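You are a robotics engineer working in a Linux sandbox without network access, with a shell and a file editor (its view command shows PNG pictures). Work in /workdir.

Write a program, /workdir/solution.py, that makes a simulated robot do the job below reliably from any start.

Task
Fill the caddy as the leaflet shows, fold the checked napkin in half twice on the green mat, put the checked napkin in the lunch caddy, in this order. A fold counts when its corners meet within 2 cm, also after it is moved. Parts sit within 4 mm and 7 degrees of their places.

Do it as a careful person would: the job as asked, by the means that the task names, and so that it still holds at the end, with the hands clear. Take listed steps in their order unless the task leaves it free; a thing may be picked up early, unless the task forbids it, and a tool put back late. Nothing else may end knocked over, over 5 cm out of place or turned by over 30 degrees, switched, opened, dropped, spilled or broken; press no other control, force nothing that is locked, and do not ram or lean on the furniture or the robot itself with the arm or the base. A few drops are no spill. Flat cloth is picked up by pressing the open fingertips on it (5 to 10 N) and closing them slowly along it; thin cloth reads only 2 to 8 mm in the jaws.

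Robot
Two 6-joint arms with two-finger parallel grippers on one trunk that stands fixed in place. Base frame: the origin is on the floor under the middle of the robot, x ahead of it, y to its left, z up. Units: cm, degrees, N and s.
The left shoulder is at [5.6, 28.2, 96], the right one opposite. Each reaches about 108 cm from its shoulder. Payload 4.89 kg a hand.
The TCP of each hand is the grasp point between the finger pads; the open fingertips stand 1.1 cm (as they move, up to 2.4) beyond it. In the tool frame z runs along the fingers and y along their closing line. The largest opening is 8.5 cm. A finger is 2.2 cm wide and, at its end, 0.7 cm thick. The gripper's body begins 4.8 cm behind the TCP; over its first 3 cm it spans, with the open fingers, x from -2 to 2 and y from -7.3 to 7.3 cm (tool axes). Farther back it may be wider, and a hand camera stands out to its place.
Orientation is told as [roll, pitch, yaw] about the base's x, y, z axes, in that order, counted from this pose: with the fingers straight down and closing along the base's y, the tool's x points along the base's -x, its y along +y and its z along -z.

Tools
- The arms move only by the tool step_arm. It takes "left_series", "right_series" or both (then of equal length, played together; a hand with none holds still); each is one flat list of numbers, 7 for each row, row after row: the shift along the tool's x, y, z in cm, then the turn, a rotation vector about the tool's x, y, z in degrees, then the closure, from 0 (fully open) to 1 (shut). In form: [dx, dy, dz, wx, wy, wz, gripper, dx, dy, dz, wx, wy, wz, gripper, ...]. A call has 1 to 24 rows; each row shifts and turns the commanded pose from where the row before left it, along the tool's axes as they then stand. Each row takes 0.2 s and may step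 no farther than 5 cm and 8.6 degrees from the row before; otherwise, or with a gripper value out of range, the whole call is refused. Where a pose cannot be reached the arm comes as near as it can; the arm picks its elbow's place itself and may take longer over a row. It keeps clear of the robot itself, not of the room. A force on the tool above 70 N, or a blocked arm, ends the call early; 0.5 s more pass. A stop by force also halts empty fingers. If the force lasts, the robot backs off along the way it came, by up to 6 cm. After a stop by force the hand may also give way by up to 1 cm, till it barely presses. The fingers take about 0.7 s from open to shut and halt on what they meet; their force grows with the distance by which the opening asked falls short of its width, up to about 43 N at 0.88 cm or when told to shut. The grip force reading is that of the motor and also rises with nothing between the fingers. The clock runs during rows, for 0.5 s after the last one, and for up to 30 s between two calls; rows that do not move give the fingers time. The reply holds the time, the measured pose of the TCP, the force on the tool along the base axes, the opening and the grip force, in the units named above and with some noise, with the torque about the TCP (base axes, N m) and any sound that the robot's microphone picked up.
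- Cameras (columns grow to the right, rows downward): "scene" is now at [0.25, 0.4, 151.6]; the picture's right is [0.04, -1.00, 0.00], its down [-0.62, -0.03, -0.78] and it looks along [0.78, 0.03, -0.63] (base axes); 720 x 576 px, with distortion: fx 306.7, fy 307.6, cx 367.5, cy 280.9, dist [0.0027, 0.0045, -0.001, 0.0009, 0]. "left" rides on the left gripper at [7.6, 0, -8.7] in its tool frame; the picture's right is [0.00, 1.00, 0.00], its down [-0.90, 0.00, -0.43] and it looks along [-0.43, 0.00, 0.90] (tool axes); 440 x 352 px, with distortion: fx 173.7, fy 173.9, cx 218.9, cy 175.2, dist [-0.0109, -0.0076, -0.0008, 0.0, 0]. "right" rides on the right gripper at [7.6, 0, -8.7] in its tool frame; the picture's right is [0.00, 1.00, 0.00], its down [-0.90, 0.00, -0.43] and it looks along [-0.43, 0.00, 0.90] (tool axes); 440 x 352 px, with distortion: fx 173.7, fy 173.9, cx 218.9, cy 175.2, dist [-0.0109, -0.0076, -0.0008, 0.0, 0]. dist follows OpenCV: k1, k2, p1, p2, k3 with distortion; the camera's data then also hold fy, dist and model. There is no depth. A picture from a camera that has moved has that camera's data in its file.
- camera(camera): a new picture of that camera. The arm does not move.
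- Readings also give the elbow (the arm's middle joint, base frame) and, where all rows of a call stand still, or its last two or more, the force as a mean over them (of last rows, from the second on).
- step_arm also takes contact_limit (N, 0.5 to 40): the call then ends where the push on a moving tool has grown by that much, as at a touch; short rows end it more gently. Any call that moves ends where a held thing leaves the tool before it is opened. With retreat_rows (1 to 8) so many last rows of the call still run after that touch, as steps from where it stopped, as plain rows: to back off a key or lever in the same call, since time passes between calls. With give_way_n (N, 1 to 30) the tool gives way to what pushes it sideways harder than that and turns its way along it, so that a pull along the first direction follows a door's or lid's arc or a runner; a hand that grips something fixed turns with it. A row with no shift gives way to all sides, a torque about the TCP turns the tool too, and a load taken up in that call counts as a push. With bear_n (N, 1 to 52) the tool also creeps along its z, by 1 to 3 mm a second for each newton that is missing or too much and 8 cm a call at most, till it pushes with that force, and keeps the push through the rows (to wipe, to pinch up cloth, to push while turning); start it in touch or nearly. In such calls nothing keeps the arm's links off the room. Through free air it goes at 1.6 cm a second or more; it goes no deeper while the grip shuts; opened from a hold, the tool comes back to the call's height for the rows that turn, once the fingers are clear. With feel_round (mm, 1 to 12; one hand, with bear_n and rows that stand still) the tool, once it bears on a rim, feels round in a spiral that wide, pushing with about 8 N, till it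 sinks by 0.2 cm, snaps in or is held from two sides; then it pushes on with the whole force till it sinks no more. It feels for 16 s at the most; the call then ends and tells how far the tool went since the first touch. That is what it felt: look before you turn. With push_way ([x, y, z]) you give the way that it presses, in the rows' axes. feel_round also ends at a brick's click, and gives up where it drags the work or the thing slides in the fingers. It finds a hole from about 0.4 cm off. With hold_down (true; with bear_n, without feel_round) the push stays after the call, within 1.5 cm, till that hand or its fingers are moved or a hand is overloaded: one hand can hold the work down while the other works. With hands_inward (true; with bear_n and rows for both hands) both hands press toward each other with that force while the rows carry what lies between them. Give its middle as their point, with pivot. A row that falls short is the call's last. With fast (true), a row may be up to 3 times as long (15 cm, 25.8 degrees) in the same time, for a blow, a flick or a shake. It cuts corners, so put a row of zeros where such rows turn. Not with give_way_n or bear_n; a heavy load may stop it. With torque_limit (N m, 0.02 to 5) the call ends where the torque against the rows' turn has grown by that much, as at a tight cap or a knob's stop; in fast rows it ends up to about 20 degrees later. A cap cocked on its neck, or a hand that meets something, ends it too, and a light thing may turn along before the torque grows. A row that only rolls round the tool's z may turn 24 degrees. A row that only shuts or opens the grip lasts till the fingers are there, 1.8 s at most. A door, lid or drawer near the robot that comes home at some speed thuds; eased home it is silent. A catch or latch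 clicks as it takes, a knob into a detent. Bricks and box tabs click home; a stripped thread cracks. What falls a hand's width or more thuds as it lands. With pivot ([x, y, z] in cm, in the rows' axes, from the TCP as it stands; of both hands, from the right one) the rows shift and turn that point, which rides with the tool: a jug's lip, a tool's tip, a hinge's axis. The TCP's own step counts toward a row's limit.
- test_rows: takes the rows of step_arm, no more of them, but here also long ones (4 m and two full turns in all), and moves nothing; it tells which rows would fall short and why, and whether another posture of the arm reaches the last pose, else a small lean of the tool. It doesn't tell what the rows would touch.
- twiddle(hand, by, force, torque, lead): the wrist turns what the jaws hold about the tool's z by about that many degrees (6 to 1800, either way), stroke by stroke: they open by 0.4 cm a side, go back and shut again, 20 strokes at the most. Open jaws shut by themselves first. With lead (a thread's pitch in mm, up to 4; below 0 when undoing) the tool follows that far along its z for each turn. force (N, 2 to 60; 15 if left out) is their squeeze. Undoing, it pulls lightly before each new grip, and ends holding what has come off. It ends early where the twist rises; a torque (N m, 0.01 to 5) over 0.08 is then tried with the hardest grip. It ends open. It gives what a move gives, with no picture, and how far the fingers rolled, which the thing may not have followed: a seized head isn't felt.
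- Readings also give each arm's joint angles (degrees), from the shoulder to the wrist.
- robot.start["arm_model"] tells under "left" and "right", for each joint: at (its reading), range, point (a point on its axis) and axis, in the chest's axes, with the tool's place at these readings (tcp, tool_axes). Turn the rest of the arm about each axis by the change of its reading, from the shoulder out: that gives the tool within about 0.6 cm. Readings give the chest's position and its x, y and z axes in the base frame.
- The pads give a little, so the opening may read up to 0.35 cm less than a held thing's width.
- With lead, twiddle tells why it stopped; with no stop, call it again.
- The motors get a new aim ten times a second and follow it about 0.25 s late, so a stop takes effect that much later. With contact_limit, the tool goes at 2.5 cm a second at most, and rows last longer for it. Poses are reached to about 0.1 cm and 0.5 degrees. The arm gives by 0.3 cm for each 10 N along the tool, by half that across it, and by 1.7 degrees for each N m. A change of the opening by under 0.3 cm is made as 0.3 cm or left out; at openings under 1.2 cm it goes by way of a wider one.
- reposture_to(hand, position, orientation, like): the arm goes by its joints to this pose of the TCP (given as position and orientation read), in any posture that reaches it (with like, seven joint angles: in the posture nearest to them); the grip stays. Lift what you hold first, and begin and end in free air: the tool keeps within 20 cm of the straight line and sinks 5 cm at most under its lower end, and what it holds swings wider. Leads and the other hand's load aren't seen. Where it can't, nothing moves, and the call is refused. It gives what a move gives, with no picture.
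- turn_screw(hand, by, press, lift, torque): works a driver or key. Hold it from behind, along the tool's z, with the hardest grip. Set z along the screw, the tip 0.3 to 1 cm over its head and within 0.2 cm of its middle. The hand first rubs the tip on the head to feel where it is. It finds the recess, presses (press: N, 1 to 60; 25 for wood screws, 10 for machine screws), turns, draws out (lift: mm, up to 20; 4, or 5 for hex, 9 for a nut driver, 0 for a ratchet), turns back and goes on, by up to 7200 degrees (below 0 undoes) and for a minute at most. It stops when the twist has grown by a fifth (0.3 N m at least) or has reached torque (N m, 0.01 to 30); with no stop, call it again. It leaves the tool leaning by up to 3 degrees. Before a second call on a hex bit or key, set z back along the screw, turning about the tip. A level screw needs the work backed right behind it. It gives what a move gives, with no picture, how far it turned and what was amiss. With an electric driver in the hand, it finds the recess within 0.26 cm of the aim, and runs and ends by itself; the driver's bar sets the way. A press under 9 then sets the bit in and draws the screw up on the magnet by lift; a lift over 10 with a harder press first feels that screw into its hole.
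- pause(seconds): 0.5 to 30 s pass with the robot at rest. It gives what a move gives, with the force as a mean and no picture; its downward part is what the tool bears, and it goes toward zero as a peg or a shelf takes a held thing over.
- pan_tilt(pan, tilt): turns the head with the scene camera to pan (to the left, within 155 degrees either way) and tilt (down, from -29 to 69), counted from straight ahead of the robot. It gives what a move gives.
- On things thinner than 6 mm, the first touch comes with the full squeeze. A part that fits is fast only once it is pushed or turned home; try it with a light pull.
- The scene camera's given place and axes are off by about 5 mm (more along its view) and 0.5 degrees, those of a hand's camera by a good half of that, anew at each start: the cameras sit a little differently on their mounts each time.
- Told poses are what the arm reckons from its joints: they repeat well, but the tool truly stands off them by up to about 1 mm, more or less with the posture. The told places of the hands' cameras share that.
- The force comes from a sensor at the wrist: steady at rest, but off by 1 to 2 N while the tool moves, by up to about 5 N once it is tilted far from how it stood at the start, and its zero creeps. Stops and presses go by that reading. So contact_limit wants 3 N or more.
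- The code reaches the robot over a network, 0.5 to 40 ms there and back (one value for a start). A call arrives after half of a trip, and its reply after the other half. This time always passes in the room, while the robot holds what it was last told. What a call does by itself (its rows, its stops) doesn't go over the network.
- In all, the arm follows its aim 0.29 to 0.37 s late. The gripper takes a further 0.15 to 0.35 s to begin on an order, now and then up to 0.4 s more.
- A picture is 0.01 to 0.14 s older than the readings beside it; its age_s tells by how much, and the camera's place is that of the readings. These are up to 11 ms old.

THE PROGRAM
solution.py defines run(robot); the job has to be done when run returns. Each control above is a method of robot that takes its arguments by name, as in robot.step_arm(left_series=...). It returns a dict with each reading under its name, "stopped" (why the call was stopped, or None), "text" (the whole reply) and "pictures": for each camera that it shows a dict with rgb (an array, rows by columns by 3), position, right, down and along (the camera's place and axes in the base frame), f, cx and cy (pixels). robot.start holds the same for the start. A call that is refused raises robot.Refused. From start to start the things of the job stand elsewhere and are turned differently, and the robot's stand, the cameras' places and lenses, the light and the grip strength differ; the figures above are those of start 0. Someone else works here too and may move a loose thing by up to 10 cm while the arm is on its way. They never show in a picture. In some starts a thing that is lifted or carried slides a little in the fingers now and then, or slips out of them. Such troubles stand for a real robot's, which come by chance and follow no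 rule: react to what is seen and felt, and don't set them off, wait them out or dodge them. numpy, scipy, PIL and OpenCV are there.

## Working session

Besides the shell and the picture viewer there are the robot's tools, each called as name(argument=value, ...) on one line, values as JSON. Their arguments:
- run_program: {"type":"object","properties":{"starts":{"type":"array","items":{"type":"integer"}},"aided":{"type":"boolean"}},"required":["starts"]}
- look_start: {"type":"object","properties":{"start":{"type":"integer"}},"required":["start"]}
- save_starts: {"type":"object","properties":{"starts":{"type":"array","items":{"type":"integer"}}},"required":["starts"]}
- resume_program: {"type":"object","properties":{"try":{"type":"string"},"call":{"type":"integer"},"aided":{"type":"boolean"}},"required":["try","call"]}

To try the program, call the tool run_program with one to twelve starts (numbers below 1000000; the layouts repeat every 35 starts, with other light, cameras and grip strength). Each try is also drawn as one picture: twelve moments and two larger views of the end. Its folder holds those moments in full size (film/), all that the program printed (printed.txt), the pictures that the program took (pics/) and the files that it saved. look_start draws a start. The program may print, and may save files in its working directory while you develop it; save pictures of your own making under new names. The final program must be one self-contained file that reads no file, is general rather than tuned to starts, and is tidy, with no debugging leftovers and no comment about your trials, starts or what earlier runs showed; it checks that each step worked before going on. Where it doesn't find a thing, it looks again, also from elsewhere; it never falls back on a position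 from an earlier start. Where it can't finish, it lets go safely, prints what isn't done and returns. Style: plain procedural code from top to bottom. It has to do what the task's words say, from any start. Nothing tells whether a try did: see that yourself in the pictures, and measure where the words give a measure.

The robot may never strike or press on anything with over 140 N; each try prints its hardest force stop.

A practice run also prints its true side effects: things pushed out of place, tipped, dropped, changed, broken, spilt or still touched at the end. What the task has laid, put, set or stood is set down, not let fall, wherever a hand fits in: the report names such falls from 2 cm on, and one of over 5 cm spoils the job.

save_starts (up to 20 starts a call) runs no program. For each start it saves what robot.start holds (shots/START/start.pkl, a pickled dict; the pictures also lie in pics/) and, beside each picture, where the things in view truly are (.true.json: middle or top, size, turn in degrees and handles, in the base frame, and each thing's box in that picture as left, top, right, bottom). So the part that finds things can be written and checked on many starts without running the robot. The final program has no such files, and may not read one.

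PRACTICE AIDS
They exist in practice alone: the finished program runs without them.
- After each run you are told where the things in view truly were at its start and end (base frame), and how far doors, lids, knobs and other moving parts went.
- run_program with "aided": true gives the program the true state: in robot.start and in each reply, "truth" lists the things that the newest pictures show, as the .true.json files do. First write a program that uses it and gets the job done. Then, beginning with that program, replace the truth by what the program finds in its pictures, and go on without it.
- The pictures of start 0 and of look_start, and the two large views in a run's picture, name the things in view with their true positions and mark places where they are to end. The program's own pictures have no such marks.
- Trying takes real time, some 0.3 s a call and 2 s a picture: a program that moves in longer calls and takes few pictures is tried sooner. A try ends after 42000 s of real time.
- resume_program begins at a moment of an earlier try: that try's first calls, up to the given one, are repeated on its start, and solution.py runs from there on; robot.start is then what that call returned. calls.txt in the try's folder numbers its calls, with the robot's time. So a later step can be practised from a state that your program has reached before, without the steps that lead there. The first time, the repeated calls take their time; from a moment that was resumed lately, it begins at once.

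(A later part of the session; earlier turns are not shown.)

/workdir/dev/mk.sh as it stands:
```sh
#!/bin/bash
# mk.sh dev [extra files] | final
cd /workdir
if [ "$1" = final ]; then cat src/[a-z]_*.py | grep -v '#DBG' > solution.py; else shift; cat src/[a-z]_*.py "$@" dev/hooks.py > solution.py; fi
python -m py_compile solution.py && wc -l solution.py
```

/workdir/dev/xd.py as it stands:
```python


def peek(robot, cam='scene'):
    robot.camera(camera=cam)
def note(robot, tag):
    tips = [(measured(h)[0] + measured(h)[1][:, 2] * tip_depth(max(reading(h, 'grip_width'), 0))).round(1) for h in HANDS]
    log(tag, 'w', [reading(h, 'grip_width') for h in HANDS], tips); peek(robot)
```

run_program(starts=[1003,1012,1018,1024,1030,1033,1039,1046,1054,1061,1068,1075], aided=false)

```text
start 1003: the program ran to its end; ended at 516 s after 267 calls; force stops 0; side effects: none; picture: runs/036_start1003/film.png
truly, at the start (base frame, cm): salt shaker middle [67.0, 3.5, 77.3], turned -105.0 degrees; pepper shaker middle [90.9, 2.7, 77.3], turned -90.0 degrees; dill shaker middle [79.6, 11.7, 77.3], turned -95.0 degrees; match safe middle [67.8, -39.1, 77.8], turned -127.0 degrees; oil bottle middle [78.7, -32.7, 78.8], turned -103.0 degrees; enamel cup middle [69.6, 13.2, 76.5], turned -93.0 degrees; enamel cup middle [76.1, 4.1, 76.5], turned -96.0 degrees; enamel cup middle [71.6, -31.2, 76.5], turned -81.0 degrees; enamel cup middle [79.2, -39.5, 76.5], turned -91.0 degrees; checked napkin middle [92.0, 28.9, 74.0], its own corners [[77.0, 43.8, 74.2], [77.0, 14.0, 74.0], [107.0, 13.9, 74.0], [107.0, 44.0, 74.0]], 100% lying open; green mat top [102.5, -1.5, 74.0], turned -90.0 degrees; lunch caddy top [74.2, -13.0, 74.6], turned -90.0 degrees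; lunch caddy middle [80.5, -13.0, 76.0], turned -90.0 degrees; wing nut middle [94.0, 47.0, 76.9], turned -10.0 degrees; crank handle middle [99.0, 46.9, 77.5], turned 180.0 degrees
truly, at the end (base frame, cm): salt shaker middle [88.5, -5.0, 77.9], turned -106.0 degrees; pepper shaker middle [88.4, -10.4, 77.9], turned -75.0 degrees; dill shaker middle [88.5, -15.9, 77.9], turned -95.0 degrees; match safe middle [88.5, -21.1, 78.4], turned -127.0 degrees; oil bottle middle [94.6, -20.4, 79.4], turned -103.0 degrees; enamel cup middle [94.5, -5.7, 77.1], turned -93.0 degrees; enamel cup middle [94.6, -5.7, 81.2], turned -136.0 degrees; enamel cup middle [94.6, -13.1, 77.1], turned -90.0 degrees; enamel cup middle [94.6, -13.0, 81.2], turned -106.0 degrees; checked napkin middle [73.7, -12.5, 74.9], its own corners [[67.6, -5.6, 74.7], [66.7, -5.3, 74.6], [66.6, -5.0, 75.2], [67.8, -5.5, 74.6]], 26% lying open; green mat top [102.5, -1.5, 74.0], turned -90.0 degrees; lunch caddy top [74.2, -13.0, 74.6], turned -90.0 degrees; lunch caddy middle [80.5, -13.0, 76.0], turned -90.0 degrees; nylon washer middle [94.0, 52.0, 76.9], turned 180.0 degrees; wing nut middle [94.0, 47.0, 76.9], turned -10.0 degrees; axle spacer middle [94.0, 57.0, 76.7], turned 180.0 degrees
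Done.

start 1012: the program ran to its end; ended at 508 s after 266 calls; force stops 0; side effects: none; picture: runs/036_start1012/film.png
truly, at the start (base frame, cm): salt shaker middle [76.6, -2.6, 77.3], turned -110.0 degrees; pepper shaker middle [95.1, -1.2, 77.3], turned -91.0 degrees; dill shaker middle [83.7, 4.9, 77.3], turned -86.0 degrees; match safe middle [75.5, -44.3, 77.8], turned -71.0 degrees; oil bottle middle [85.4, -35.3, 78.8], turned -119.0 degrees; enamel cup middle [76.1, 7.8, 76.5], turned -76.0 degrees; enamel cup middle [85.9, -1.3, 76.5], turned -94.0 degrees; enamel cup middle [77.3, -34.8, 76.5], turned -73.0 degrees; enamel cup middle [87.3, -42.8, 76.5], turned -83.0 degrees; checked napkin middle [97.0, 24.0, 74.0], its own corners [[82.0, 38.9, 74.2], [82.0, 9.0, 74.0], [112.0, 9.0, 74.0], [112.0, 39.0, 74.0]], 100% lying open; green mat top [107.5, -6.5, 74.0], turned -90.0 degrees; lunch caddy top [79.2, -18.0, 74.6], turned -90.0 degrees; lunch caddy middle [85.5, -18.0, 76.0], turned -90.0 degrees
truly, at the end (base frame, cm): salt shaker middle [93.5, -9.9, 77.9], turned -170.0 degrees; pepper shaker middle [93.5, -15.3, 77.9], turned -90.0 degrees; dill shaker middle [93.5, -20.7, 77.9], turned -87.0 degrees; match safe middle [93.5, -26.1, 78.4], turned -71.0 degrees; oil bottle middle [99.6, -25.4, 79.4], turned -119.0 degrees; enamel cup middle [99.5, -10.7, 77.1], turned -76.0 degrees; enamel cup middle [99.7, -17.9, 81.2], turned -114.0 degrees; enamel cup middle [99.5, -10.6, 81.2], turned -8.0 degrees; enamel cup middle [99.6, -17.9, 77.1], turned -133.0 degrees; checked napkin middle [79.1, -17.1, 74.9], its own corners [[72.4, -10.9, 74.6], [71.8, -10.2, 74.7], [71.8, -10.0, 74.7], [72.5, -10.6,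 74.6]], 26% lying open; green mat top [107.5, -6.5, 74.0], turned -90.0 degrees; lunch caddy top [79.2, -18.0, 74.6], turned -90.0 degrees; lunch caddy middle [85.5, -18.0, 76.0], turned -90.0 degrees; nylon washer middle [99.0, 47.0, 76.9], turned 180.0 degrees; wing nut middle [99.0, 42.0, 76.9], turned -10.0 degrees; axle spacer middle [99.0, 52.0, 76.7], turned -180.0 degrees
Done.

start 1018: the program ran to its end; ended at 526 s after 267 calls; force stops 0; side effects: none; picture: runs/036_start1018/film.png
truly, at the start (base frame, cm): salt shaker middle [68.0, 1.7, 77.3], turned -99.0 degrees; pepper shaker middle [89.9, 0.8, 77.3], turned -80.0 degrees; dill shaker middle [76.9, 6.0, 77.3], turned -87.0 degrees; match safe middle [71.4, -43.2, 77.8], turned -91.0 degrees; oil bottle middle [78.2, -36.5, 78.8], turned -94.0 degrees; enamel cup middle [67.6, 9.0, 76.5], turned -90.0 degrees; enamel cup middle [81.8, -0.8, 76.5], turned -96.0 degrees; enamel cup middle [70.1, -35.7, 76.5], turned -64.0 degrees; enamel cup middle [78.3, -44.0, 76.5], turned -83.0 degrees; checked napkin middle [96.6, 20.4, 74.0], its own corners [[81.4, 35.1, 74.2], [81.8, 5.2, 74.0], [111.8, 5.7, 74.0], [111.4, 35.7, 74.0]], 100% lying open; green mat top [102.5, -6.5, 74.0], turned -90.0 degrees; lunch caddy top [74.2, -18.0, 74.6], turned -90.0 degrees; lunch caddy middle [80.5, -18.0, 76.0], turned -90.0 degrees; wing nut middle [94.0, 42.0, 76.9], turned -10.0 degrees; nylon washer middle [94.0, 47.0, 76.9], turned 180.0 degrees; crank handle middle [99.0, 41.9, 77.5], turned 180.0 degrees
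truly, at the end (base frame, cm): salt shaker middle [88.5, -10.0, 77.9], turned -99.0 degrees; pepper shaker middle [88.4, -15.4, 77.9], turned -79.0 degrees; dill shaker middle [88.4, -20.7, 77.9], turned -86.0 degrees; match safe middle [88.5, -26.0, 78.4], turned -92.0 degrees; oil bottle middle [94.6, -25.4, 79.4], turned -94.0 degrees; enamel cup middle [94.5, -18.0, 77.1], turned -40.0 degrees; enamel cup middle [94.4, -10.7, 81.2], turned -32.0 degrees; enamel cup middle [94.5, -10.7, 77.1], turned -24.0 degrees; enamel cup middle [94.6, -18.0, 81.2], turned -57.0 degrees; checked napkin middle [73.7, -17.4, 75.0], its own corners [[66.8, -11.5, 74.6], [66.9, -11.3, 74.7], [67.0, -10.5, 74.8], [66.9, -10.8, 74.6]], 23% lying open; green mat top [102.5, -6.5, 74.0], turned -90.0 degrees; lunch caddy top [74.2, -18.0, 74.6], turned -90.0 degrees; lunch caddy middle [80.5, -18.0, 76.0], turned -90.0 degrees; nylon washer middle [94.0, 47.0, 76.9], turned 180.0 degrees; wing nut middle [94.0, 42.0, 76.9], turned -10.0 degrees; axle spacer middle [94.0, 52.0, 76.7], turned 180.0 degrees
Done.

start 1024: the program ran to its end; ended at 618 s after 323 calls; force stops 0; side effects: none; picture: runs/036_start1024/film.png
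truly, at the start (base frame, cm): salt shaker middle [68.5, 3.4, 77.3], turned -109.0 degrees; pepper shaker middle [89.0, 2.4, 77.3], turned -67.0 degrees; dill shaker middle [80.1, 9.2, 77.3], turned -99.0 degrees; match safe middle [69.3, -39.3, 77.8], turned -79.0 degrees; oil bottle middle [82.4, -29.5, 78.8], turned -81.0 degrees; enamel cup middle [71.6, 15.1, 76.5], turned -111.0 degrees; enamel cup middle [78.4, 3.0, 76.5], turned -92.0 degrees; enamel cup middle [71.9, -31.4, 76.5], turned -55.0 degrees; enamel cup middle [84.5, -37.5, 76.5], turned -88.0 degrees; checked napkin middle [92.0, 28.9, 74.0], its own corners [[77.0, 43.8, 74.2], [77.0, 14.0, 74.0], [107.0, 13.9, 74.0], [107.0, 44.0, 74.0]], 100% lying open; green mat top [102.5, -1.5, 74.0], turned -90.0 degrees; lunch caddy top [74.2, -13.0, 74.6], turned -90.0 degrees; lunch caddy middle [80.5, -13.0, 76.0], turned -90.0 degrees
truly, at the end (base frame, cm): salt shaker middle [88.4, -4.9, 77.9], turned -109.0 degrees; pepper shaker middle [88.4, -10.4, 77.9], turned -127.0 degrees; dill shaker middle [88.4, -15.7, 77.9], turned -98.0 degrees; match safe middle [88.5, -21.1, 78.4], turned -81.0 degrees; oil bottle middle [94.5, -20.3, 79.4], turned -96.0 degrees; enamel cup middle [94.5, -5.6, 77.1], turned -112.0 degrees; enamel cup middle [94.4, -13.1, 81.2], turned -127.0 degrees; enamel cup middle [94.4, -13.2, 77.1], turned -79.0 degrees; enamel cup middle [94.4, -5.6, 81.2], turned -123.0 degrees; checked napkin middle [60.6, 14.7, 73.9], its own corners [[56.5, 19.7, 73.6], [56.3, 20.6, 73.1], [56.6, 21.0, 75.1], [57.4, 20.2, 70.7]], 21% lying open; green mat top [102.5, -1.5, 74.0], turned -90.0 degrees; lunch caddy top [74.2, -13.0, 74.6], turned -90.0 degrees; nylon washer middle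 [94.0, 52.0, 76.9], turned 180.0 degrees; wing nut middle [94.0, 47.0, 76.9], turned -10.0 degrees; axle spacer middle [94.0, 57.0, 76.7], turned 180.0 degrees; crank handle middle [99.0, 46.9, 77.5], turned 180.0 degrees
Not done: putting the napkin in the caddy.

start 1030: the program ran to its end; ended at 515 s after 269 calls; force stops 0; side effects: none; picture: runs/036_start1030/film.png
truly, at the start (base frame, cm): salt shaker middle [70.2, 4.3, 77.3], turned -80.0 degrees; pepper shaker middle [88.2, 2.9, 77.3], turned -86.0 degrees; dill shaker middle [79.2, 11.2, 77.3], turned -102.0 degrees; match safe middle [72.4, -39.8, 77.8], turned -88.0 degrees; oil bottle middle [79.4, -31.8, 78.8], turned -82.0 degrees; enamel cup middle [68.0, 13.0, 76.5], turned -86.0 degrees; enamel cup middle [81.7, 3.2, 76.5], turned -100.0 degrees; enamel cup middle [67.3, -31.7, 76.5], turned -92.0 degrees; enamel cup middle [80.0, -38.9, 76.5], turned -88.0 degrees; checked napkin middle [92.0, 28.9, 74.0], its own corners [[77.0, 43.8, 74.2], [77.0, 14.0, 74.0], [107.0, 13.9, 74.0], [107.0, 44.0, 74.0]], 100% lying open; green mat top [102.5, -1.5, 74.0], turned -90.0 degrees; lunch caddy top [74.2, -13.0, 74.6], turned -90.0 degrees; lunch caddy middle [80.5, -13.0, 76.0], turned -90.0 degrees
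truly, at the end (base frame, cm): salt shaker middle [88.5, -5.0, 77.9], turned -80.0 degrees; pepper shaker middle [88.6, -10.4, 77.9], turned -106.0 degrees; dill shaker middle [88.6, -15.7, 77.9], turned -103.0 degrees; match safe middle [88.4, -21.1, 78.4], turned -88.0 degrees; oil bottle middle [94.6, -20.4, 79.4], turned -82.0 degrees; enamel cup middle [94.5, -13.1, 77.1], turned -75.0 degrees; enamel cup middle [94.6, -13.1, 81.2], turned -100.0 degrees; enamel cup middle [94.6, -5.6, 77.1], turned -91.0 degrees; enamel cup middle [94.5, -5.6, 81.2], turned -123.0 degrees; checked napkin middle [73.4, -12.4, 75.1], its own corners [[67.4, -6.3, 75.7], [66.5, -5.7, 76.0], [67.0, -5.2, 76.4], [66.8, -6.0, 75.5]], 25% lying open; green mat top [102.5, -1.5, 74.0], turned -90.0 degrees; lunch caddy top [74.2, -13.0, 74.6], turned -90.0 degrees; lunch caddy middle [80.5, -13.0, 76.0], turned -90.0 degrees; nylon washer middle [94.0, 52.0, 76.9], turned 180.0 degrees; wing nut middle [94.0, 47.0, 76.9], turned -10.0 degrees; axle spacer middle [94.0, 57.0, 76.7], turned 180.0 degrees
Done.

start 1033: the program ran to its end; ended at 531 s after 279 calls; force stops 0; side effects: none; picture: runs/036_start1033/film.png
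truly, at the start (base frame, cm): salt shaker middle [71.9, 12.3, 77.3], turned -94.0 degrees; pepper shaker middle [89.0, 14.5, 77.3], turned -106.0 degrees; dill shaker middle [77.3, 21.7, 77.3], turned -84.0 degrees; match safe middle [72.6, -30.0, 77.8], turned -91.0 degrees; oil bottle middle [78.8, -20.1, 78.8], turned -65.0 degrees; enamel cup middle [68.0, 21.3, 76.5], turned -88.0 degrees; enamel cup middle [79.2, 13.8, 76.5], turned -84.0 degrees; enamel cup middle [71.0, -19.5, 76.5], turned -84.0 degrees; enamel cup middle [80.6, -29.0, 76.5], turned -68.0 degrees; checked napkin middle [92.0, 38.9, 74.0], its own corners [[77.0, 53.8, 74.2], [77.0, 24.0, 74.0], [107.0, 23.9, 74.0], [107.0, 54.0, 74.0]], 100% lying open; green mat top [102.5, 8.5, 74.0], turned -90.0 degrees; lunch caddy top [74.2, -3.0, 74.6], turned -90.0 degrees; lunch caddy middle [80.5, -3.0, 76.0], turned -90.0 degrees; wing nut middle [94.0, 57.0, 76.9], turned -10.0 degrees
truly, at the end (base frame, cm): salt shaker middle [88.5, 5.1, 77.9], turned -154.0 degrees; pepper shaker middle [88.5, -0.4, 77.9], turned -112.0 degrees; dill shaker middle [88.5, -5.7, 77.9], turned -83.0 degrees; match safe middle [88.4, -11.1, 78.4], turned -91.0 degrees; oil bottle middle [94.6, -10.4, 79.4], turned -65.0 degrees; enamel cup middle [94.5, 4.3, 77.1], turned -89.0 degrees; enamel cup middle [94.5, 4.3, 81.2], turned -114.0 degrees; enamel cup middle [94.5, -3.1, 81.2], turned -94.0 degrees; enamel cup middle [94.6, -3.0, 77.1], turned -97.0 degrees; checked napkin middle [73.7, -2.4, 75.0], its own corners [[66.7, 3.7, 75.1], [66.8, 4.1, 75.0], [66.7, 4.8, 75.0], [67.2, 4.4, 74.6]], 25% lying open; green mat top [102.5, 8.5, 74.0], turned -90.0 degrees; lunch caddy top [74.2, -3.0, 74.6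], turned -90.0 degrees; lunch caddy middle [80.5, -3.0, 76.0], turned -90.0 degrees; nylon washer middle [94.0, 62.0, 76.9], turned 180.0 degrees; wing nut middle [94.0, 57.0, 76.9], turned -10.0 degrees; axle spacer middle [94.0, 67.0, 76.7], turned 180.0 degrees
Done.

start 1039: the program ran to its end; ended at 293 s after 147 calls; force stops 0; side effects: none; picture: runs/036_start1039/film.png
truly, at the start (base frame, cm): salt shaker middle [74.7, 0.2, 77.3], turned -90.0 degrees; pepper shaker middle [93.6, -1.2, 77.3], turned -89.0 degrees; dill shaker middle [82.0, 5.9, 77.3], turned -95.0 degrees; match safe middle [76.0, -45.0, 77.8], turned -90.0 degrees; oil bottle middle [89.0, -36.6, 78.8], turned -61.0 degrees; enamel cup middle [74.3, 10.4, 76.5], turned -73.0 degrees; enamel cup middle [83.1, -0.7, 76.5], turned -103.0 degrees; enamel cup middle [74.6, -38.0, 76.5], turned -90.0 degrees; enamel cup middle [82.7, -43.5, 76.5], turned -90.0 degrees; checked napkin middle [97.0, 23.9, 74.0], its own corners [[82.0, 38.8, 74.2], [82.0, 9.0, 74.0], [112.0, 8.9, 74.0], [112.0, 39.0, 74.0]], 100% lying open; green mat top [107.5, -6.5, 74.0], turned -90.0 degrees; lunch caddy top [79.2, -18.0, 74.6], turned -90.0 degrees
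truly, at the end (base frame, cm): salt shaker middle [74.7, 0.2, 77.3], turned -90.0 degrees; pepper shaker middle [93.6, -1.2, 77.3], turned -89.0 degrees; dill shaker middle [82.0, 5.9, 77.3], turned -95.0 degrees; match safe middle [76.0, -45.0, 77.8], turned -90.0 degrees; oil bottle middle [89.0, -36.6, 78.8], turned -61.0 degrees; enamel cup middle [99.6, -10.7, 77.1], turned -86.0 degrees; enamel cup middle [83.1, -0.7, 76.5], turned -103.0 degrees; enamel cup middle [74.6, -38.0, 76.5], turned -90.0 degrees; enamel cup middle [82.7, -43.5, 76.5], turned -90.0 degrees; checked napkin middle [97.0, 23.9, 74.0], its own corners [[82.0, 38.8, 74.2], [82.0, 9.0, 74.0], [112.0, 8.9, 74.0], [112.0, 39.0, 74.0]], 100% lying open; green mat top [107.5, -6.5, 74.0], turned -90.0 degrees; lunch caddy top [79.2, -18.0, 74.6], turned -90.0 degrees; lunch caddy middle [85.5, -18.0, 76.0], turned -90.0 degrees
Not done: filling the caddy, folding the napkin, putting the napkin in the caddy.

start 1046: the program ran to its end; ended at 507 s after 259 calls; force stops 0; side effects: none; picture: runs/036_start1046/film.png
truly, at the start (base frame, cm): salt shaker middle [77.9, 1.6, 77.3], turned -102.0 degrees; pepper shaker middle [94.8, 0.2, 77.3], turned -88.0 degrees; dill shaker middle [83.3, 6.2, 77.3], turned -87.0 degrees; match safe middle [74.1, -44.7, 77.8], turned -74.0 degrees; oil bottle middle [86.8, -35.5, 78.8], turned -82.0 degrees; enamel cup middle [72.8, 9.9, 76.5], turned -89.0 degrees; enamel cup middle [86.4, -0.9, 76.5], turned -103.0 degrees; enamel cup middle [79.1, -35.6, 76.5], turned -109.0 degrees; enamel cup middle [88.1, -43.6, 76.5], turned -82.0 degrees; checked napkin middle [97.0, 24.0, 74.0], its own corners [[82.0, 38.9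, 74.2], [82.0, 9.0, 74.0], [112.0, 9.0, 74.0], [112.0, 39.0, 74.0]], 100% lying open; green mat top [107.5, -6.5, 74.0], turned -90.0 degrees; lunch caddy top [79.2, -18.0, 74.6], turned -90.0 degrees
truly, at the end (base frame, cm): salt shaker middle [93.4, -9.8, 77.9], turned -106.0 degrees; pepper shaker middle [93.5, -15.2, 77.9], turned -89.0 degrees; dill shaker middle [93.4, -20.7, 77.9], turned -87.0 degrees; match safe middle [93.4, -26.1, 78.4], turned -74.0 degrees; oil bottle middle [99.6, -25.3, 79.4], turned -81.0 degrees; enamel cup middle [99.4, -10.5, 77.1], turned -89.0 degrees; enamel cup middle [99.5, -18.0, 81.2], turned -100.0 degrees; enamel cup middle [99.5, -17.9, 77.1], turned -103.0 degrees; enamel cup middle [99.4, -10.5, 81.2], turned -117.0 degrees; checked napkin middle [78.0, -17.4, 74.9], its own corners [[72.4, -10.5, 74.7], [71.2, -10.4, 74.6], [71.2, -10.1, 75.1], [72.3, -10.4, 74.6]], 25% lying open; green mat top [107.5, -6.5, 74.0], turned -90.0 degrees; lunch caddy top [79.2, -18.0, 74.6], turned -90.0 degrees; lunch caddy middle [85.5, -18.0, 76.0], turned -90.0 degrees; nylon washer middle [99.0, 47.0, 76.9], turned 180.0 degrees; wing nut middle [99.0, 42.0, 76.9], turned -10.0 degrees; axle spacer middle [99.0, 52.0, 76.7], turned -180.0 degrees
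Done.

start 1054: the program ran to its end; ended at 433 s after 231 calls; force stops 0; side effects: none; picture: runs/036_start1054/film.png
truly, at the start (base frame, cm): salt shaker middle [71.6, 4.7, 77.3], turned -63.0 degrees; pepper shaker middle [94.0, 5.6, 77.3], turned -121.0 degrees; dill shaker middle [83.7, 11.2, 77.3], turned -90.0 degrees; match safe middle [79.6, -38.7, 77.8], turned -93.0 degrees; oil bottle middle [87.8, -32.4, 78.8], turned -62.0 degrees; enamel cup middle [74.0, 15.4, 76.5], turned -94.0 degrees; enamel cup middle [81.5, 4.0, 76.5], turned -78.0 degrees; enamel cup middle [72.0, -32.6, 76.5], turned -108.0 degrees; enamel cup middle [86.0, -39.5, 76.5], turned -90.0 degrees; checked napkin middle [97.0, 28.9, 74.0], its own corners [[82.0, 43.8, 74.2], [82.0, 14.0, 74.0], [112.0, 13.9, 74.0], [112.0, 44.0, 74.0]], 100% lying open; green mat top [107.5, -1.5, 74.0], turned -90.0 degrees; lunch caddy top [79.2, -13.0, 74.6], turned -90.0 degrees; lunch caddy middle [85.5, -13.0, 76.0], turned -90.0 degrees
truly, at the end (base frame, cm): salt shaker middle [93.4, -4.9, 77.9], turned -63.0 degrees; pepper shaker middle [93.4, -10.4, 77.9], turned -122.0 degrees; dill shaker middle [93.5, -15.8, 77.9], turned -91.0 degrees; match safe middle [93.4, -21.1, 78.4], turned -94.0 degrees; oil bottle middle [99.7, -20.4, 79.4], turned -63.0 degrees; enamel cup middle [99.5, -5.7, 77.1], turned -95.0 degrees; enamel cup middle [99.6, -5.7, 81.2], turned -118.0 degrees; enamel cup middle [99.5, -13.0, 77.1], turned -109.0 degrees; enamel cup middle [99.6, -13.0, 81.2], turned -55.0 degrees; checked napkin middle [76.3, 13.1, 74.1], its own corners [[91.2, 6.1, 74.1], [61.5, 6.2, 74.0], [61.4, 5.8, 73.7], [91.4, 5.9, 74.0]], 53%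 lying open; green mat top [107.5, -1.5, 74.0], turned -90.0 degrees; lunch caddy top [79.2, -13.0, 74.6], turned -90.0 degrees; nylon washer middle [99.0, 52.0, 76.9], turned 180.0 degrees; wing nut middle [99.0, 47.0, 76.9], turned -10.0 degrees; axle spacer middle [99.0, 57.0, 76.7], turned 180.0 degrees; crank handle middle [104.0, 46.9, 77.5], turned 180.0 degrees
Not done: folding the napkin, putting the napkin in the caddy.

start 1061: the program ran to its end; ended at 517 s after 262 calls; force stops 0; side effects: none; picture: runs/036_start1061/film.png
truly, at the start (base frame, cm): salt shaker middle [65.8, -4.5, 77.3], turned -69.0 degrees; pepper shaker middle [87.1, -5.2, 77.3], turned -85.0 degrees; dill shaker middle [79.4, 1.3, 77.3], turned -102.0 degrees; match safe middle [72.5, -49.5, 77.8], turned -93.0 degrees; oil bottle middle [78.1, -39.2, 78.8], turned -87.0 degrees; enamel cup middle [70.3, 4.8, 76.5], turned -118.0 degrees; enamel cup middle [77.6, -6.5, 76.5], turned -80.0 degrees; enamel cup middle [67.7, -42.7, 76.5], turned -69.0 degrees; enamel cup middle [78.9, -47.1, 76.5], turned -85.0 degrees; checked napkin middle [92.0, 19.0, 74.0], its own corners [[77.0, 33.9, 74.2], [77.0, 4.0, 74.0], [107.0, 4.0, 74.0], [107.0, 34.0, 74.0]], 100% lying open; green mat top [102.5, -11.5, 74.0], turned -90.0 degrees; lunch caddy top [74.2, -23.0, 74.6], turned -90.0 degrees; lunch caddy middle [80.5, -23.0, 76.0], turned -90.0 degrees
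truly, at the end (base frame, cm): salt shaker middle [88.5, -14.8, 77.9], turned -70.0 degrees; pepper shaker middle [88.4, -20.2, 77.9], turned -85.0 degrees; dill shaker middle [88.3, -25.6, 77.9], turned -102.0 degrees; match safe middle [88.5, -31.2, 78.4], turned -95.0 degrees; oil bottle middle [94.4, -30.3, 79.4], turned -112.0 degrees; enamel cup middle [94.5, -15.5, 77.1], turned -118.0 degrees; enamel cup middle [94.3, -23.0, 81.2], turned -96.0 degrees; enamel cup middle [94.4, -22.9, 77.1], turned -70.0 degrees; enamel cup middle [94.4, -15.6, 81.2], turned -85.0 degrees; checked napkin middle [73.8, -21.8, 75.2], its own corners [[67.2, -15.8, 75.2], [66.8, -15.7, 75.3], [66.7, -15.1, 75.3], [66.8, -15.6, 75.2]], 24% lying open; green mat top [102.5, -11.5, 74.0], turned -90.0 degrees; lunch caddy top [74.2, -23.0, 74.6], turned -90.0 degrees; lunch caddy middle [80.5, -23.0, 76.0], turned -90.0 degrees; nylon washer middle [94.0, 42.0, 76.9], turned 180.0 degrees; wing nut middle [94.0, 37.0, 76.9], turned -10.0 degrees; axle spacer middle [94.0, 47.0, 76.7], turned -180.0 degrees
Done.

start 1068: the program ran to its end; ended at 505 s after 257 calls; force stops 0; side effects: none; picture: runs/036_start1068/film.png
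truly, at the start (base frame, cm): salt shaker middle [71.9, 12.3, 77.3], turned -94.0 degrees; pepper shaker middle [89.0, 14.5, 77.3], turned -106.0 degrees; dill shaker middle [77.3, 21.7, 77.3], turned -84.0 degrees; match safe middle [72.6, -30.0, 77.8], turned -91.0 degrees; oil bottle middle [78.8, -20.1, 78.8], turned -65.0 degrees; enamel cup middle [68.0, 21.3, 76.5], turned -88.0 degrees; enamel cup middle [79.2, 13.8, 76.5], turned -84.0 degrees; enamel cup middle [71.0, -19.5, 76.5], turned -84.0 degrees; enamel cup middle [80.6, -29.0, 76.5], turned -68.0 degrees; checked napkin middle [92.0, 38.9, 74.0], its own corners [[77.0, 53.8, 74.2], [77.0, 24.0, 74.0], [107.0, 23.9, 74.0], [107.0, 54.0, 74.0]], 100% lying open; green mat top [102.5, 8.5, 74.0], turned -90.0 degrees; lunch caddy top [74.2, -3.0, 74.6], turned -90.0 degrees; lunch caddy middle [80.5, -3.0, 76.0], turned -90.0 degrees
truly, at the end (base frame, cm): salt shaker middle [88.3, 5.2, 77.9], turned -154.0 degrees; pepper shaker middle [88.4, -0.3, 77.9], turned -107.0 degrees; dill shaker middle [88.4, -5.6, 77.9], turned -83.0 degrees; match safe middle [88.4, -11.1, 78.4], turned -91.0 degrees; oil bottle middle [94.5, -10.3, 79.4], turned -65.0 degrees; enamel cup middle [94.5, 4.4, 77.1], turned -93.0 degrees; enamel cup middle [94.5, 4.5, 81.2], turned -113.0 degrees; enamel cup middle [94.4, -2.9, 81.2], turned -94.0 degrees; enamel cup middle [94.5, -2.9, 77.1], turned -94.0 degrees; checked napkin middle [73.4, -2.4, 75.0], its own corners [[66.8, 4.1, 74.6], [66.5, 3.9, 75.0], [66.5, 4.8, 75.0], [67.0, 4.4, 74.6]], 24% lying open; green mat top [102.5, 8.5, 74.0], turned -90.0 degrees; lunch caddy top [74.2, -3.0, 74.6], turned -90.0 degrees; lunch caddy middle [80.5, -3.0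, 76.0], turned -90.0 degrees; nylon washer middle [94.0, 62.0, 76.9], turned 180.0 degrees; wing nut middle [94.0, 57.0, 76.9], turned -10.0 degrees; axle spacer middle [94.0, 67.0, 76.7], turned 180.0 degrees
Done.

start 1075: the program ran to its end; ended at 507 s after 257 calls; force stops 0; side effects: none; picture: runs/036_start1075/film.png
truly, at the start (base frame, cm): salt shaker middle [68.5, 3.6, 77.3], turned -71.0 degrees; pepper shaker middle [85.5, 3.0, 77.3], turned -87.0 degrees; dill shaker middle [79.4, 11.0, 77.3], turned -104.0 degrees; match safe middle [67.4, -38.4, 77.8], turned -122.0 degrees; oil bottle middle [78.5, -32.4, 78.8], turned -100.0 degrees; enamel cup middle [69.4, 11.9, 76.5], turned -101.0 degrees; enamel cup middle [78.0, 4.0, 76.5], turned -97.0 degrees; enamel cup middle [70.1, -30.4, 76.5], turned -79.0 degrees; enamel cup middle [79.9, -39.3, 76.5], turned -92.0 degrees; checked napkin middle [92.0, 28.9, 74.0], its own corners [[77.0, 43.8, 74.2], [77.0, 14.0, 74.0], [107.0, 13.9, 74.0], [107.0, 44.0, 74.0]], 100% lying open; green mat top [102.5, -1.5, 74.0], turned -90.0 degrees; lunch caddy top [74.2, -13.0, 74.6], turned -90.0 degrees; lunch caddy middle [80.5, -13.0, 76.0], turned -90.0 degrees
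truly, at the end (base frame, cm): salt shaker middle [88.4, -5.0, 77.9], turned -71.0 degrees; pepper shaker middle [88.5, -10.3, 77.9], turned -122.0 degrees; dill shaker middle [88.5, -15.7, 77.9], turned -104.0 degrees; match safe middle [88.5, -21.1, 78.4], turned -122.0 degrees; oil bottle middle [94.7, -20.5, 79.4], turned -100.0 degrees; enamel cup middle [94.5, -5.7, 77.1], turned -87.0 degrees; enamel cup middle [94.5, -5.7, 81.2], turned -132.0 degrees; enamel cup middle [94.6, -13.1, 77.1], turned -115.0 degrees; enamel cup middle [94.5, -13.0, 81.2], turned -112.0 degrees; checked napkin middle [74.1, -12.0, 75.1], its own corners [[68.0, -6.1, 75.1], [67.7, -5.9, 75.7], [67.7, -5.1, 75.6], [68.3, -5.3, 75.0]], 24% lying open; green mat top [102.5, -1.5, 74.0], turned -90.0 degrees; lunch caddy top [74.2, -13.0, 74.6], turned -90.0 degrees; lunch caddy middle [80.5, -13.0, 76.0], turned -90.0 degrees; nylon washer middle [94.0, 52.0, 76.9], turned 180.0 degrees; wing nut middle [94.0, 47.0, 76.9], turned -10.0 degrees; axle spacer middle [94.0, 57.0, 76.7], turned 180.0 degrees
Done.
```

View /workdir/runs/036_start1024/film.png

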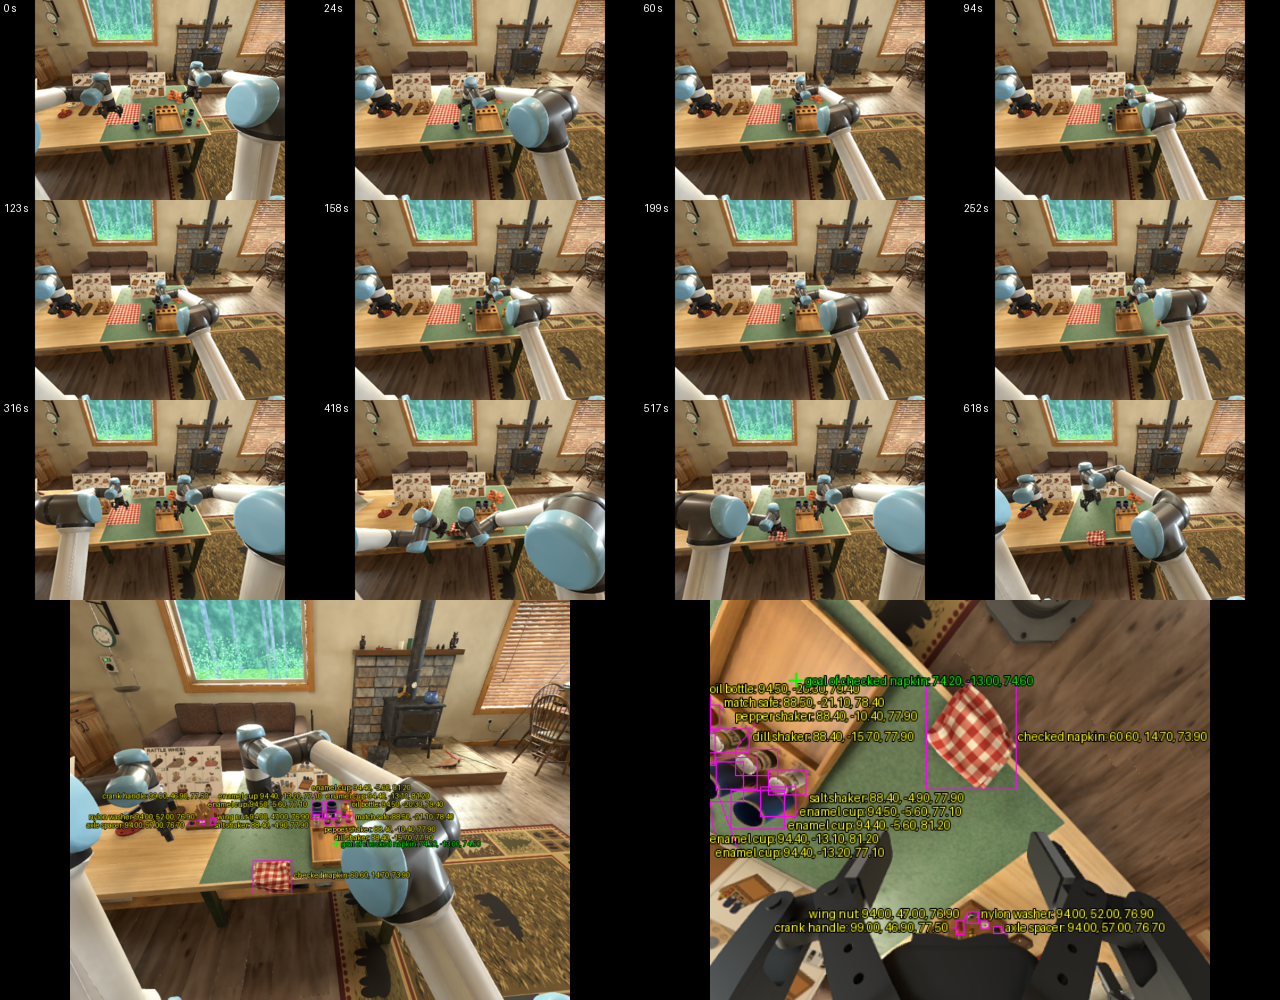

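```bash
cd /workdir; dev/mk.sh dev dev/xd.py; for s in 1024 1039 1054; do echo == $s; ls runs/036_start$s/pics | grep png | tr '\n' ' '; echo; done; sed -n '215,330p' runs/036_start1024/calls.txt | awk '{printf "%s:%s:%s ", $1,$2,substr($4,1,3)}'; cat dev/mont.py
```

```text
1645 solution.py
== 1024
000_left.png 000_right.png 000_scene.png 003_right.png 006_right.png 008_right.png 011_right.png 013_right.png 016_right.png 018_right.png 021_right.png 024_right.png 026_right.png 028_right.png 031_right.png 034_right.png 039_right.png 045_right.png 048_right.png 051_right.png 056_right.png 063_right.png 066_right.png 069_right.png 075_right.png 081_right.png 083_right.png 086_right.png 091_right.png 096_right.png 101_right.png 107_right.png 109_right.png 112_right.png 116_right.png 122_right.png 125_right.png 127_right.png 132_right.png 138_right.png 141_right.png 143_right.png 148_right.png 153_right.png 156_right.png 158_right.png 163_right.png 168_right.png 170_right.png 173_right.png 177_right.png 183_right.png 185_right.png 194_left.png 198_left.png 208_right.png 211_right.png 218_right.png 220_right.png 228_right.png 232_left.png 245_right.png 248_right.png 255_right.png 257_right.png 265_right.png 269_left.png 282_right.png 285_right.png 299_right.png 302_right.png 305_left.png 315_right.png 318_right.png 332_right.png 335_right.png 338_left.png 348_right.png 351_right.png 365_right.png 368_right.png 
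== 1039
000_left.png 000_right.png 000_scene.png 004_right.png 006_right.png 008_right.png 011_right.png 013_right.png 016_right.png 018_right.png 021_right.png 024_right.png 027_right.png 032_right.png 038_right.png 043_right.png 049_right.png 052_right.png 055_right.png 060_right.png 062_right.png 065_right.png 068_right.png 071_right.png 076_right.png 078_right.png 081_right.png 084_right.png 086_right.png 091_right.png 093_right.png 096_right.png 099_right.png 101_right.png 106_right.png 108_right.png 111_right.png 113_right.png 116_right.png 120_right.png 122_right.png 125_right.png 127_right.png 130_right.png 134_right.png 136_right.png 139_right.png 141_right.png 144_right.png 148_right.png 150_right.png 153_right.png 155_right.png 158_right.png 162_right.png 164_right.png 166_right.png 169_right.png 171_right.png 175_right.png 178_right.png 180_right.png 
== 1054
000_left.png 000_right.png 000_scene.png 003_right.png 006_right.png 008_right.png 010_right.png 013_right.png 016_right.png 018_right.png 021_right.png 024_right.png 027_right.png 032_right.png 038_right.png 041_right.png 044_right.png 049_right.png 055_right.png 058_right.png 061_right.png 066_right.png 072_right.png 074_right.png 077_right.png 082_right.png 088_right.png 090_right.png 093_right.png 097_right.png 103_right.png 106_right.png 108_right.png 113_right.png 119_right.png 121_right.png 124_right.png 128_right.png 134_right.png 136_right.png 139_right.png 143_right.png 150_right.png 152_right.png 154_right.png 159_right.png 165_right.png 167_right.png 176_left.png 180_left.png 190_right.png 193_right.png 200_right.png 202_right.png 211_right.png 214_left.png 227_right.png 231_right.png 236_right.png 239_right.png 245_right.png 248_right.png 253_right.png 257_right.png 262_right.png 265_right.png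 271_right.png 
215:414.5:ste 216:417.6:ste 217:417.6:cam 218:422.1:ste 219:422.1:cam 220:424.8:ste 221:426.3:ste 222:428.8:ste 223:429.9:ste 224:432.8:ste 225:433.9:ste 226:436.4:ste 227:436.5:cam 228:439.8:ste 229:444.9:ste 230:445.0:cam 231:447.0:ste 232:448.8:ste 233:450.1:ste 234:451.4:ste 235:454.9:ste 236:458.4:ste 237:460.3:ste 238:461.8:ste 239:463.1:ste 240:466.2:ste 241:469.1:ste 242:469.2:cam 243:472.5:ste 244:475.4:ste 245:475.5:cam 246:478.0:ste 247:479.7:ste 248:483.2:ste 249:484.5:ste 250:485.8:ste 251:487.5:ste 252:490.0:ste 253:491.7:ste 254:492.6:ste 255:495.5:ste 256:496.4:ste 257:499.9:ste 258:499.9:cam 259:501.5:ste 260:504.2:ste 261:504.2:cam 262:507.3:ste 263:510.4:ste 264:510.5:cam 265:512.5:ste 266:514.4:ste 267:515.6:ste 268:516.9:ste 269:518.5:ste 270:519.8:ste 271:522.9:ste 272:525.8:ste 273:525.8:cam 274:529.1:ste 275:532.0:ste 276:532.0:cam 277:534.5:ste 278:536.2:ste 279:539.7:ste 280:541.0:ste 281:542.3:ste 282:544.0:ste 283:546.5:ste 284:548.2:ste 285:549.1:ste 286:552.0:ste 287:553.0:ste 288:556.4:ste 289:556.5:cam 290:558.0:ste 291:560.7:ste 292:560.7:cam 293:563.9:ste 294:567.0:ste 295:567.1:cam 296:569.1:ste 297:571.0:ste 298:572.3:ste 299:573.8:ste 300:575.3:ste 301:576.6:ste 302:579.7:ste 303:582.6:ste 304:582.6:cam 305:585.9:ste 306:588.8:ste 307:588.9:cam 308:591.3:ste 309:593.0:ste 310:596.5:ste 311:597.9:ste 312:599.2:ste 313:600.9:ste 314:603.4:ste 315:605.1:ste 316:606.0:ste 317:608.9:ste 318:609.8:ste 319:613.3:ste 320:613.3:cam 321:614.8:ste 322:617.5:ste 323:617.6:cam import sys,pickle
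from PIL import Image
# mont.py out cols scale files...
out,cols,k=sys.argv[1],int(sys.argv[2]),float(sys.argv[3])
ims=[]
for f in sys.argv[4:]:
    if f.endswith('.pkl'): im=Image.fromarray(pickle.load(open(f,'rb'))['pic']['rgb'])
    else: im=Image.open(f).convert('RGB')
    if im.size==(440,352): im=im.rotate(180)
    ims.append(im.resize((int(im.width*k),int(im.height*k)),Image.LANCZOS))
w=max(i.width for i in ims);h=max(i.height for i in ims)
W=Image.new('RGB',(w*cols,h*((len(ims)+cols-1)//cols)))
for i,im in enumerate(ims): W.paste(im,((i%cols)*w,(i//cols)*h))
W.save(out)
```

run_program(starts=[1024,1039,1054], aided=true)

```text
start 1024: the program ran to its end; ended at 529 s after 286 calls; force stops 0; side effects: none; picture: runs/037_start1024/film.png
truly, at the start (base frame, cm): salt shaker middle [68.5, 3.4, 77.3], turned -109.0 degrees; pepper shaker middle [89.0, 2.4, 77.3], turned -67.0 degrees; dill shaker middle [80.1, 9.2, 77.3], turned -99.0 degrees; match safe middle [69.3, -39.3, 77.8], turned -79.0 degrees; oil bottle middle [82.4, -29.5, 78.8], turned -81.0 degrees; enamel cup middle [71.6, 15.1, 76.5], turned -111.0 degrees; enamel cup middle [78.4, 3.0, 76.5], turned -92.0 degrees; enamel cup middle [71.9, -31.4, 76.5], turned -55.0 degrees; enamel cup middle [84.5, -37.5, 76.5], turned -88.0 degrees; checked napkin middle [92.0, 28.9, 74.0], its own corners [[77.0, 43.8, 74.2], [77.0, 14.0, 74.0], [107.0, 13.9, 74.0], [107.0, 44.0, 74.0]], 100% lying open; green mat top [102.5, -1.5, 74.0], turned -90.0 degrees; lunch caddy top [74.2, -13.0, 74.6], turned -90.0 degrees; lunch caddy middle [80.5, -13.0, 76.0], turned -90.0 degrees
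truly, at the end (base frame, cm): salt shaker middle [88.5, -4.8, 77.9], turned -108.0 degrees; pepper shaker middle [88.3, -10.2, 77.9], turned -127.0 degrees; dill shaker middle [88.3, -15.6, 77.9], turned -99.0 degrees; match safe middle [90.9, -18.8, 78.6], turned -44.0 degrees; oil bottle middle [94.5, -20.3, 79.4], turned -96.0 degrees; enamel cup middle [94.5, -5.6, 77.1], turned -112.0 degrees; enamel cup middle [94.3, -13.0, 81.2], turned -132.0 degrees; enamel cup middle [94.4, -13.0, 77.1], turned -83.0 degrees; enamel cup middle [94.5, -5.6, 81.2], turned -123.0 degrees; checked napkin middle [73.9, -12.1, 74.9], its own corners [[67.0, -5.8, 74.6], [66.7, -5.5, 74.7], [66.8, -4.9, 74.8], [67.1, -5.5, 74.6]], 25% lying open; green mat top [102.5, -1.5, 74.0], turned -90.0 degrees; lunch caddy top [74.2, -13.0, 74.6], turned -90.0 degrees; lunch caddy middle [80.5, -13.0, 76.0], turned -90.0 degrees; nylon washer middle [94.0, 52.0, 76.9], turned 180.0 degrees; wing nut middle [94.0, 47.0, 76.9], turned -10.0 degrees; axle spacer middle [94.0, 57.0, 76.7], turned 180.0 degrees
Done.

start 1039: the program ran to its end; ended at 405 s after 203 calls; force stops 0; side effects: none; picture: runs/037_start1039/film.png
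truly, at the start (base frame, cm): salt shaker middle [74.7, 0.2, 77.3], turned -90.0 degrees; pepper shaker middle [93.6, -1.2, 77.3], turned -89.0 degrees; dill shaker middle [82.0, 5.9, 77.3], turned -95.0 degrees; match safe middle [76.0, -45.0, 77.8], turned -90.0 degrees; oil bottle middle [89.0, -36.6, 78.8], turned -61.0 degrees; enamel cup middle [74.3, 10.4, 76.5], turned -73.0 degrees; enamel cup middle [83.1, -0.7, 76.5], turned -103.0 degrees; enamel cup middle [74.6, -38.0, 76.5], turned -90.0 degrees; enamel cup middle [82.7, -43.5, 76.5], turned -90.0 degrees; checked napkin middle [97.0, 23.9, 74.0], its own corners [[82.0, 38.8, 74.2], [82.0, 9.0, 74.0], [112.0, 8.9, 74.0], [112.0, 39.0, 74.0]], 100% lying open; green mat top [107.5, -6.5, 74.0], turned -90.0 degrees; lunch caddy top [79.2, -18.0, 74.6], turned -90.0 degrees
truly, at the end (base frame, cm): salt shaker middle [74.7, 0.2, 77.3], turned -90.0 degrees; pepper shaker middle [93.6, -1.2, 77.3], turned -89.0 degrees; dill shaker middle [82.0, 5.9, 77.3], turned -95.0 degrees; match safe middle [76.0, -45.0, 77.8], turned -90.0 degrees; oil bottle middle [89.0, -36.6, 78.8], turned -61.0 degrees; enamel cup middle [99.3, -10.5, 77.1], turned -69.0 degrees; enamel cup middle [83.1, -0.7, 76.5], turned -103.0 degrees; enamel cup middle [74.6, -38.0, 76.5], turned -90.0 degrees; enamel cup middle [82.7, -43.5, 76.5], turned -90.0 degrees; checked napkin middle [97.0, 23.9, 74.0], its own corners [[82.0, 38.8, 74.2], [82.0, 9.0, 74.0], [112.0, 8.9, 74.0], [112.0, 39.0, 74.0]], 100% lying open; green mat top [107.5, -6.5, 74.0], turned -90.0 degrees; lunch caddy top [79.1, -18.1, 74.6], turned -90.0 degrees; lunch caddy middle [85.4, -18.0, 76.0], turned -90.0 degrees
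Not done: filling the caddy, folding the napkin, putting the napkin in the caddy.

start 1054: the program ran to its end; ended at 511 s after 284 calls; force stops 0; side effects: none; picture: runs/037_start1054/film.png
truly, at the start (base frame, cm): salt shaker middle [71.6, 4.7, 77.3], turned -63.0 degrees; pepper shaker middle [94.0, 5.6, 77.3], turned -121.0 degrees; dill shaker middle [83.7, 11.2, 77.3], turned -90.0 degrees; match safe middle [79.6, -38.7, 77.8], turned -93.0 degrees; oil bottle middle [87.8, -32.4, 78.8], turned -62.0 degrees; enamel cup middle [74.0, 15.4, 76.5], turned -94.0 degrees; enamel cup middle [81.5, 4.0, 76.5], turned -78.0 degrees; enamel cup middle [72.0, -32.6, 76.5], turned -108.0 degrees; enamel cup middle [86.0, -39.5, 76.5], turned -90.0 degrees; checked napkin middle [97.0, 28.9, 74.0], its own corners [[82.0, 43.8, 74.2], [82.0, 14.0, 74.0], [112.0, 13.9, 74.0], [112.0, 44.0, 74.0]], 100% lying open; green mat top [107.5, -1.5, 74.0], turned -90.0 degrees; lunch caddy top [79.2, -13.0, 74.6], turned -90.0 degrees; lunch caddy middle [85.5, -13.0, 76.0], turned -90.0 degrees
truly, at the end (base frame, cm): salt shaker middle [93.3, -5.1, 77.9], turned -64.0 degrees; pepper shaker middle [93.5, -10.4, 77.9], turned -122.0 degrees; dill shaker middle [93.5, -15.7, 77.9], turned -90.0 degrees; match safe middle [93.5, -21.1, 78.4], turned -94.0 degrees; oil bottle middle [99.7, -20.4, 79.4], turned -63.0 degrees; enamel cup middle [99.5, -5.7, 77.1], turned -94.0 degrees; enamel cup middle [99.6, -5.6, 81.2], turned -118.0 degrees; enamel cup middle [99.5, -13.1, 77.1], turned -109.0 degrees; enamel cup middle [99.5, -13.2, 81.2], turned -56.0 degrees; checked napkin middle [78.7, -12.3, 75.0], its own corners [[71.5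, -5.7, 74.6], [72.1, -6.0, 75.0], [72.2, -5.4, 75.5], [71.5, -5.6, 74.6]], 26% lying open; green mat top [107.5, -1.5, 74.0], turned -90.0 degrees; lunch caddy top [79.2, -13.0, 74.6], turned -90.0 degrees; lunch caddy middle [85.5, -13.0, 76.0], turned -90.0 degrees; nylon washer middle [99.0, 52.0, 76.9], turned 180.0 degrees; wing nut middle [99.0, 47.0, 76.9], turned -10.0 degrees; axle spacer middle [99.0, 57.0, 76.7], turned 180.0 degrees
Done.
```

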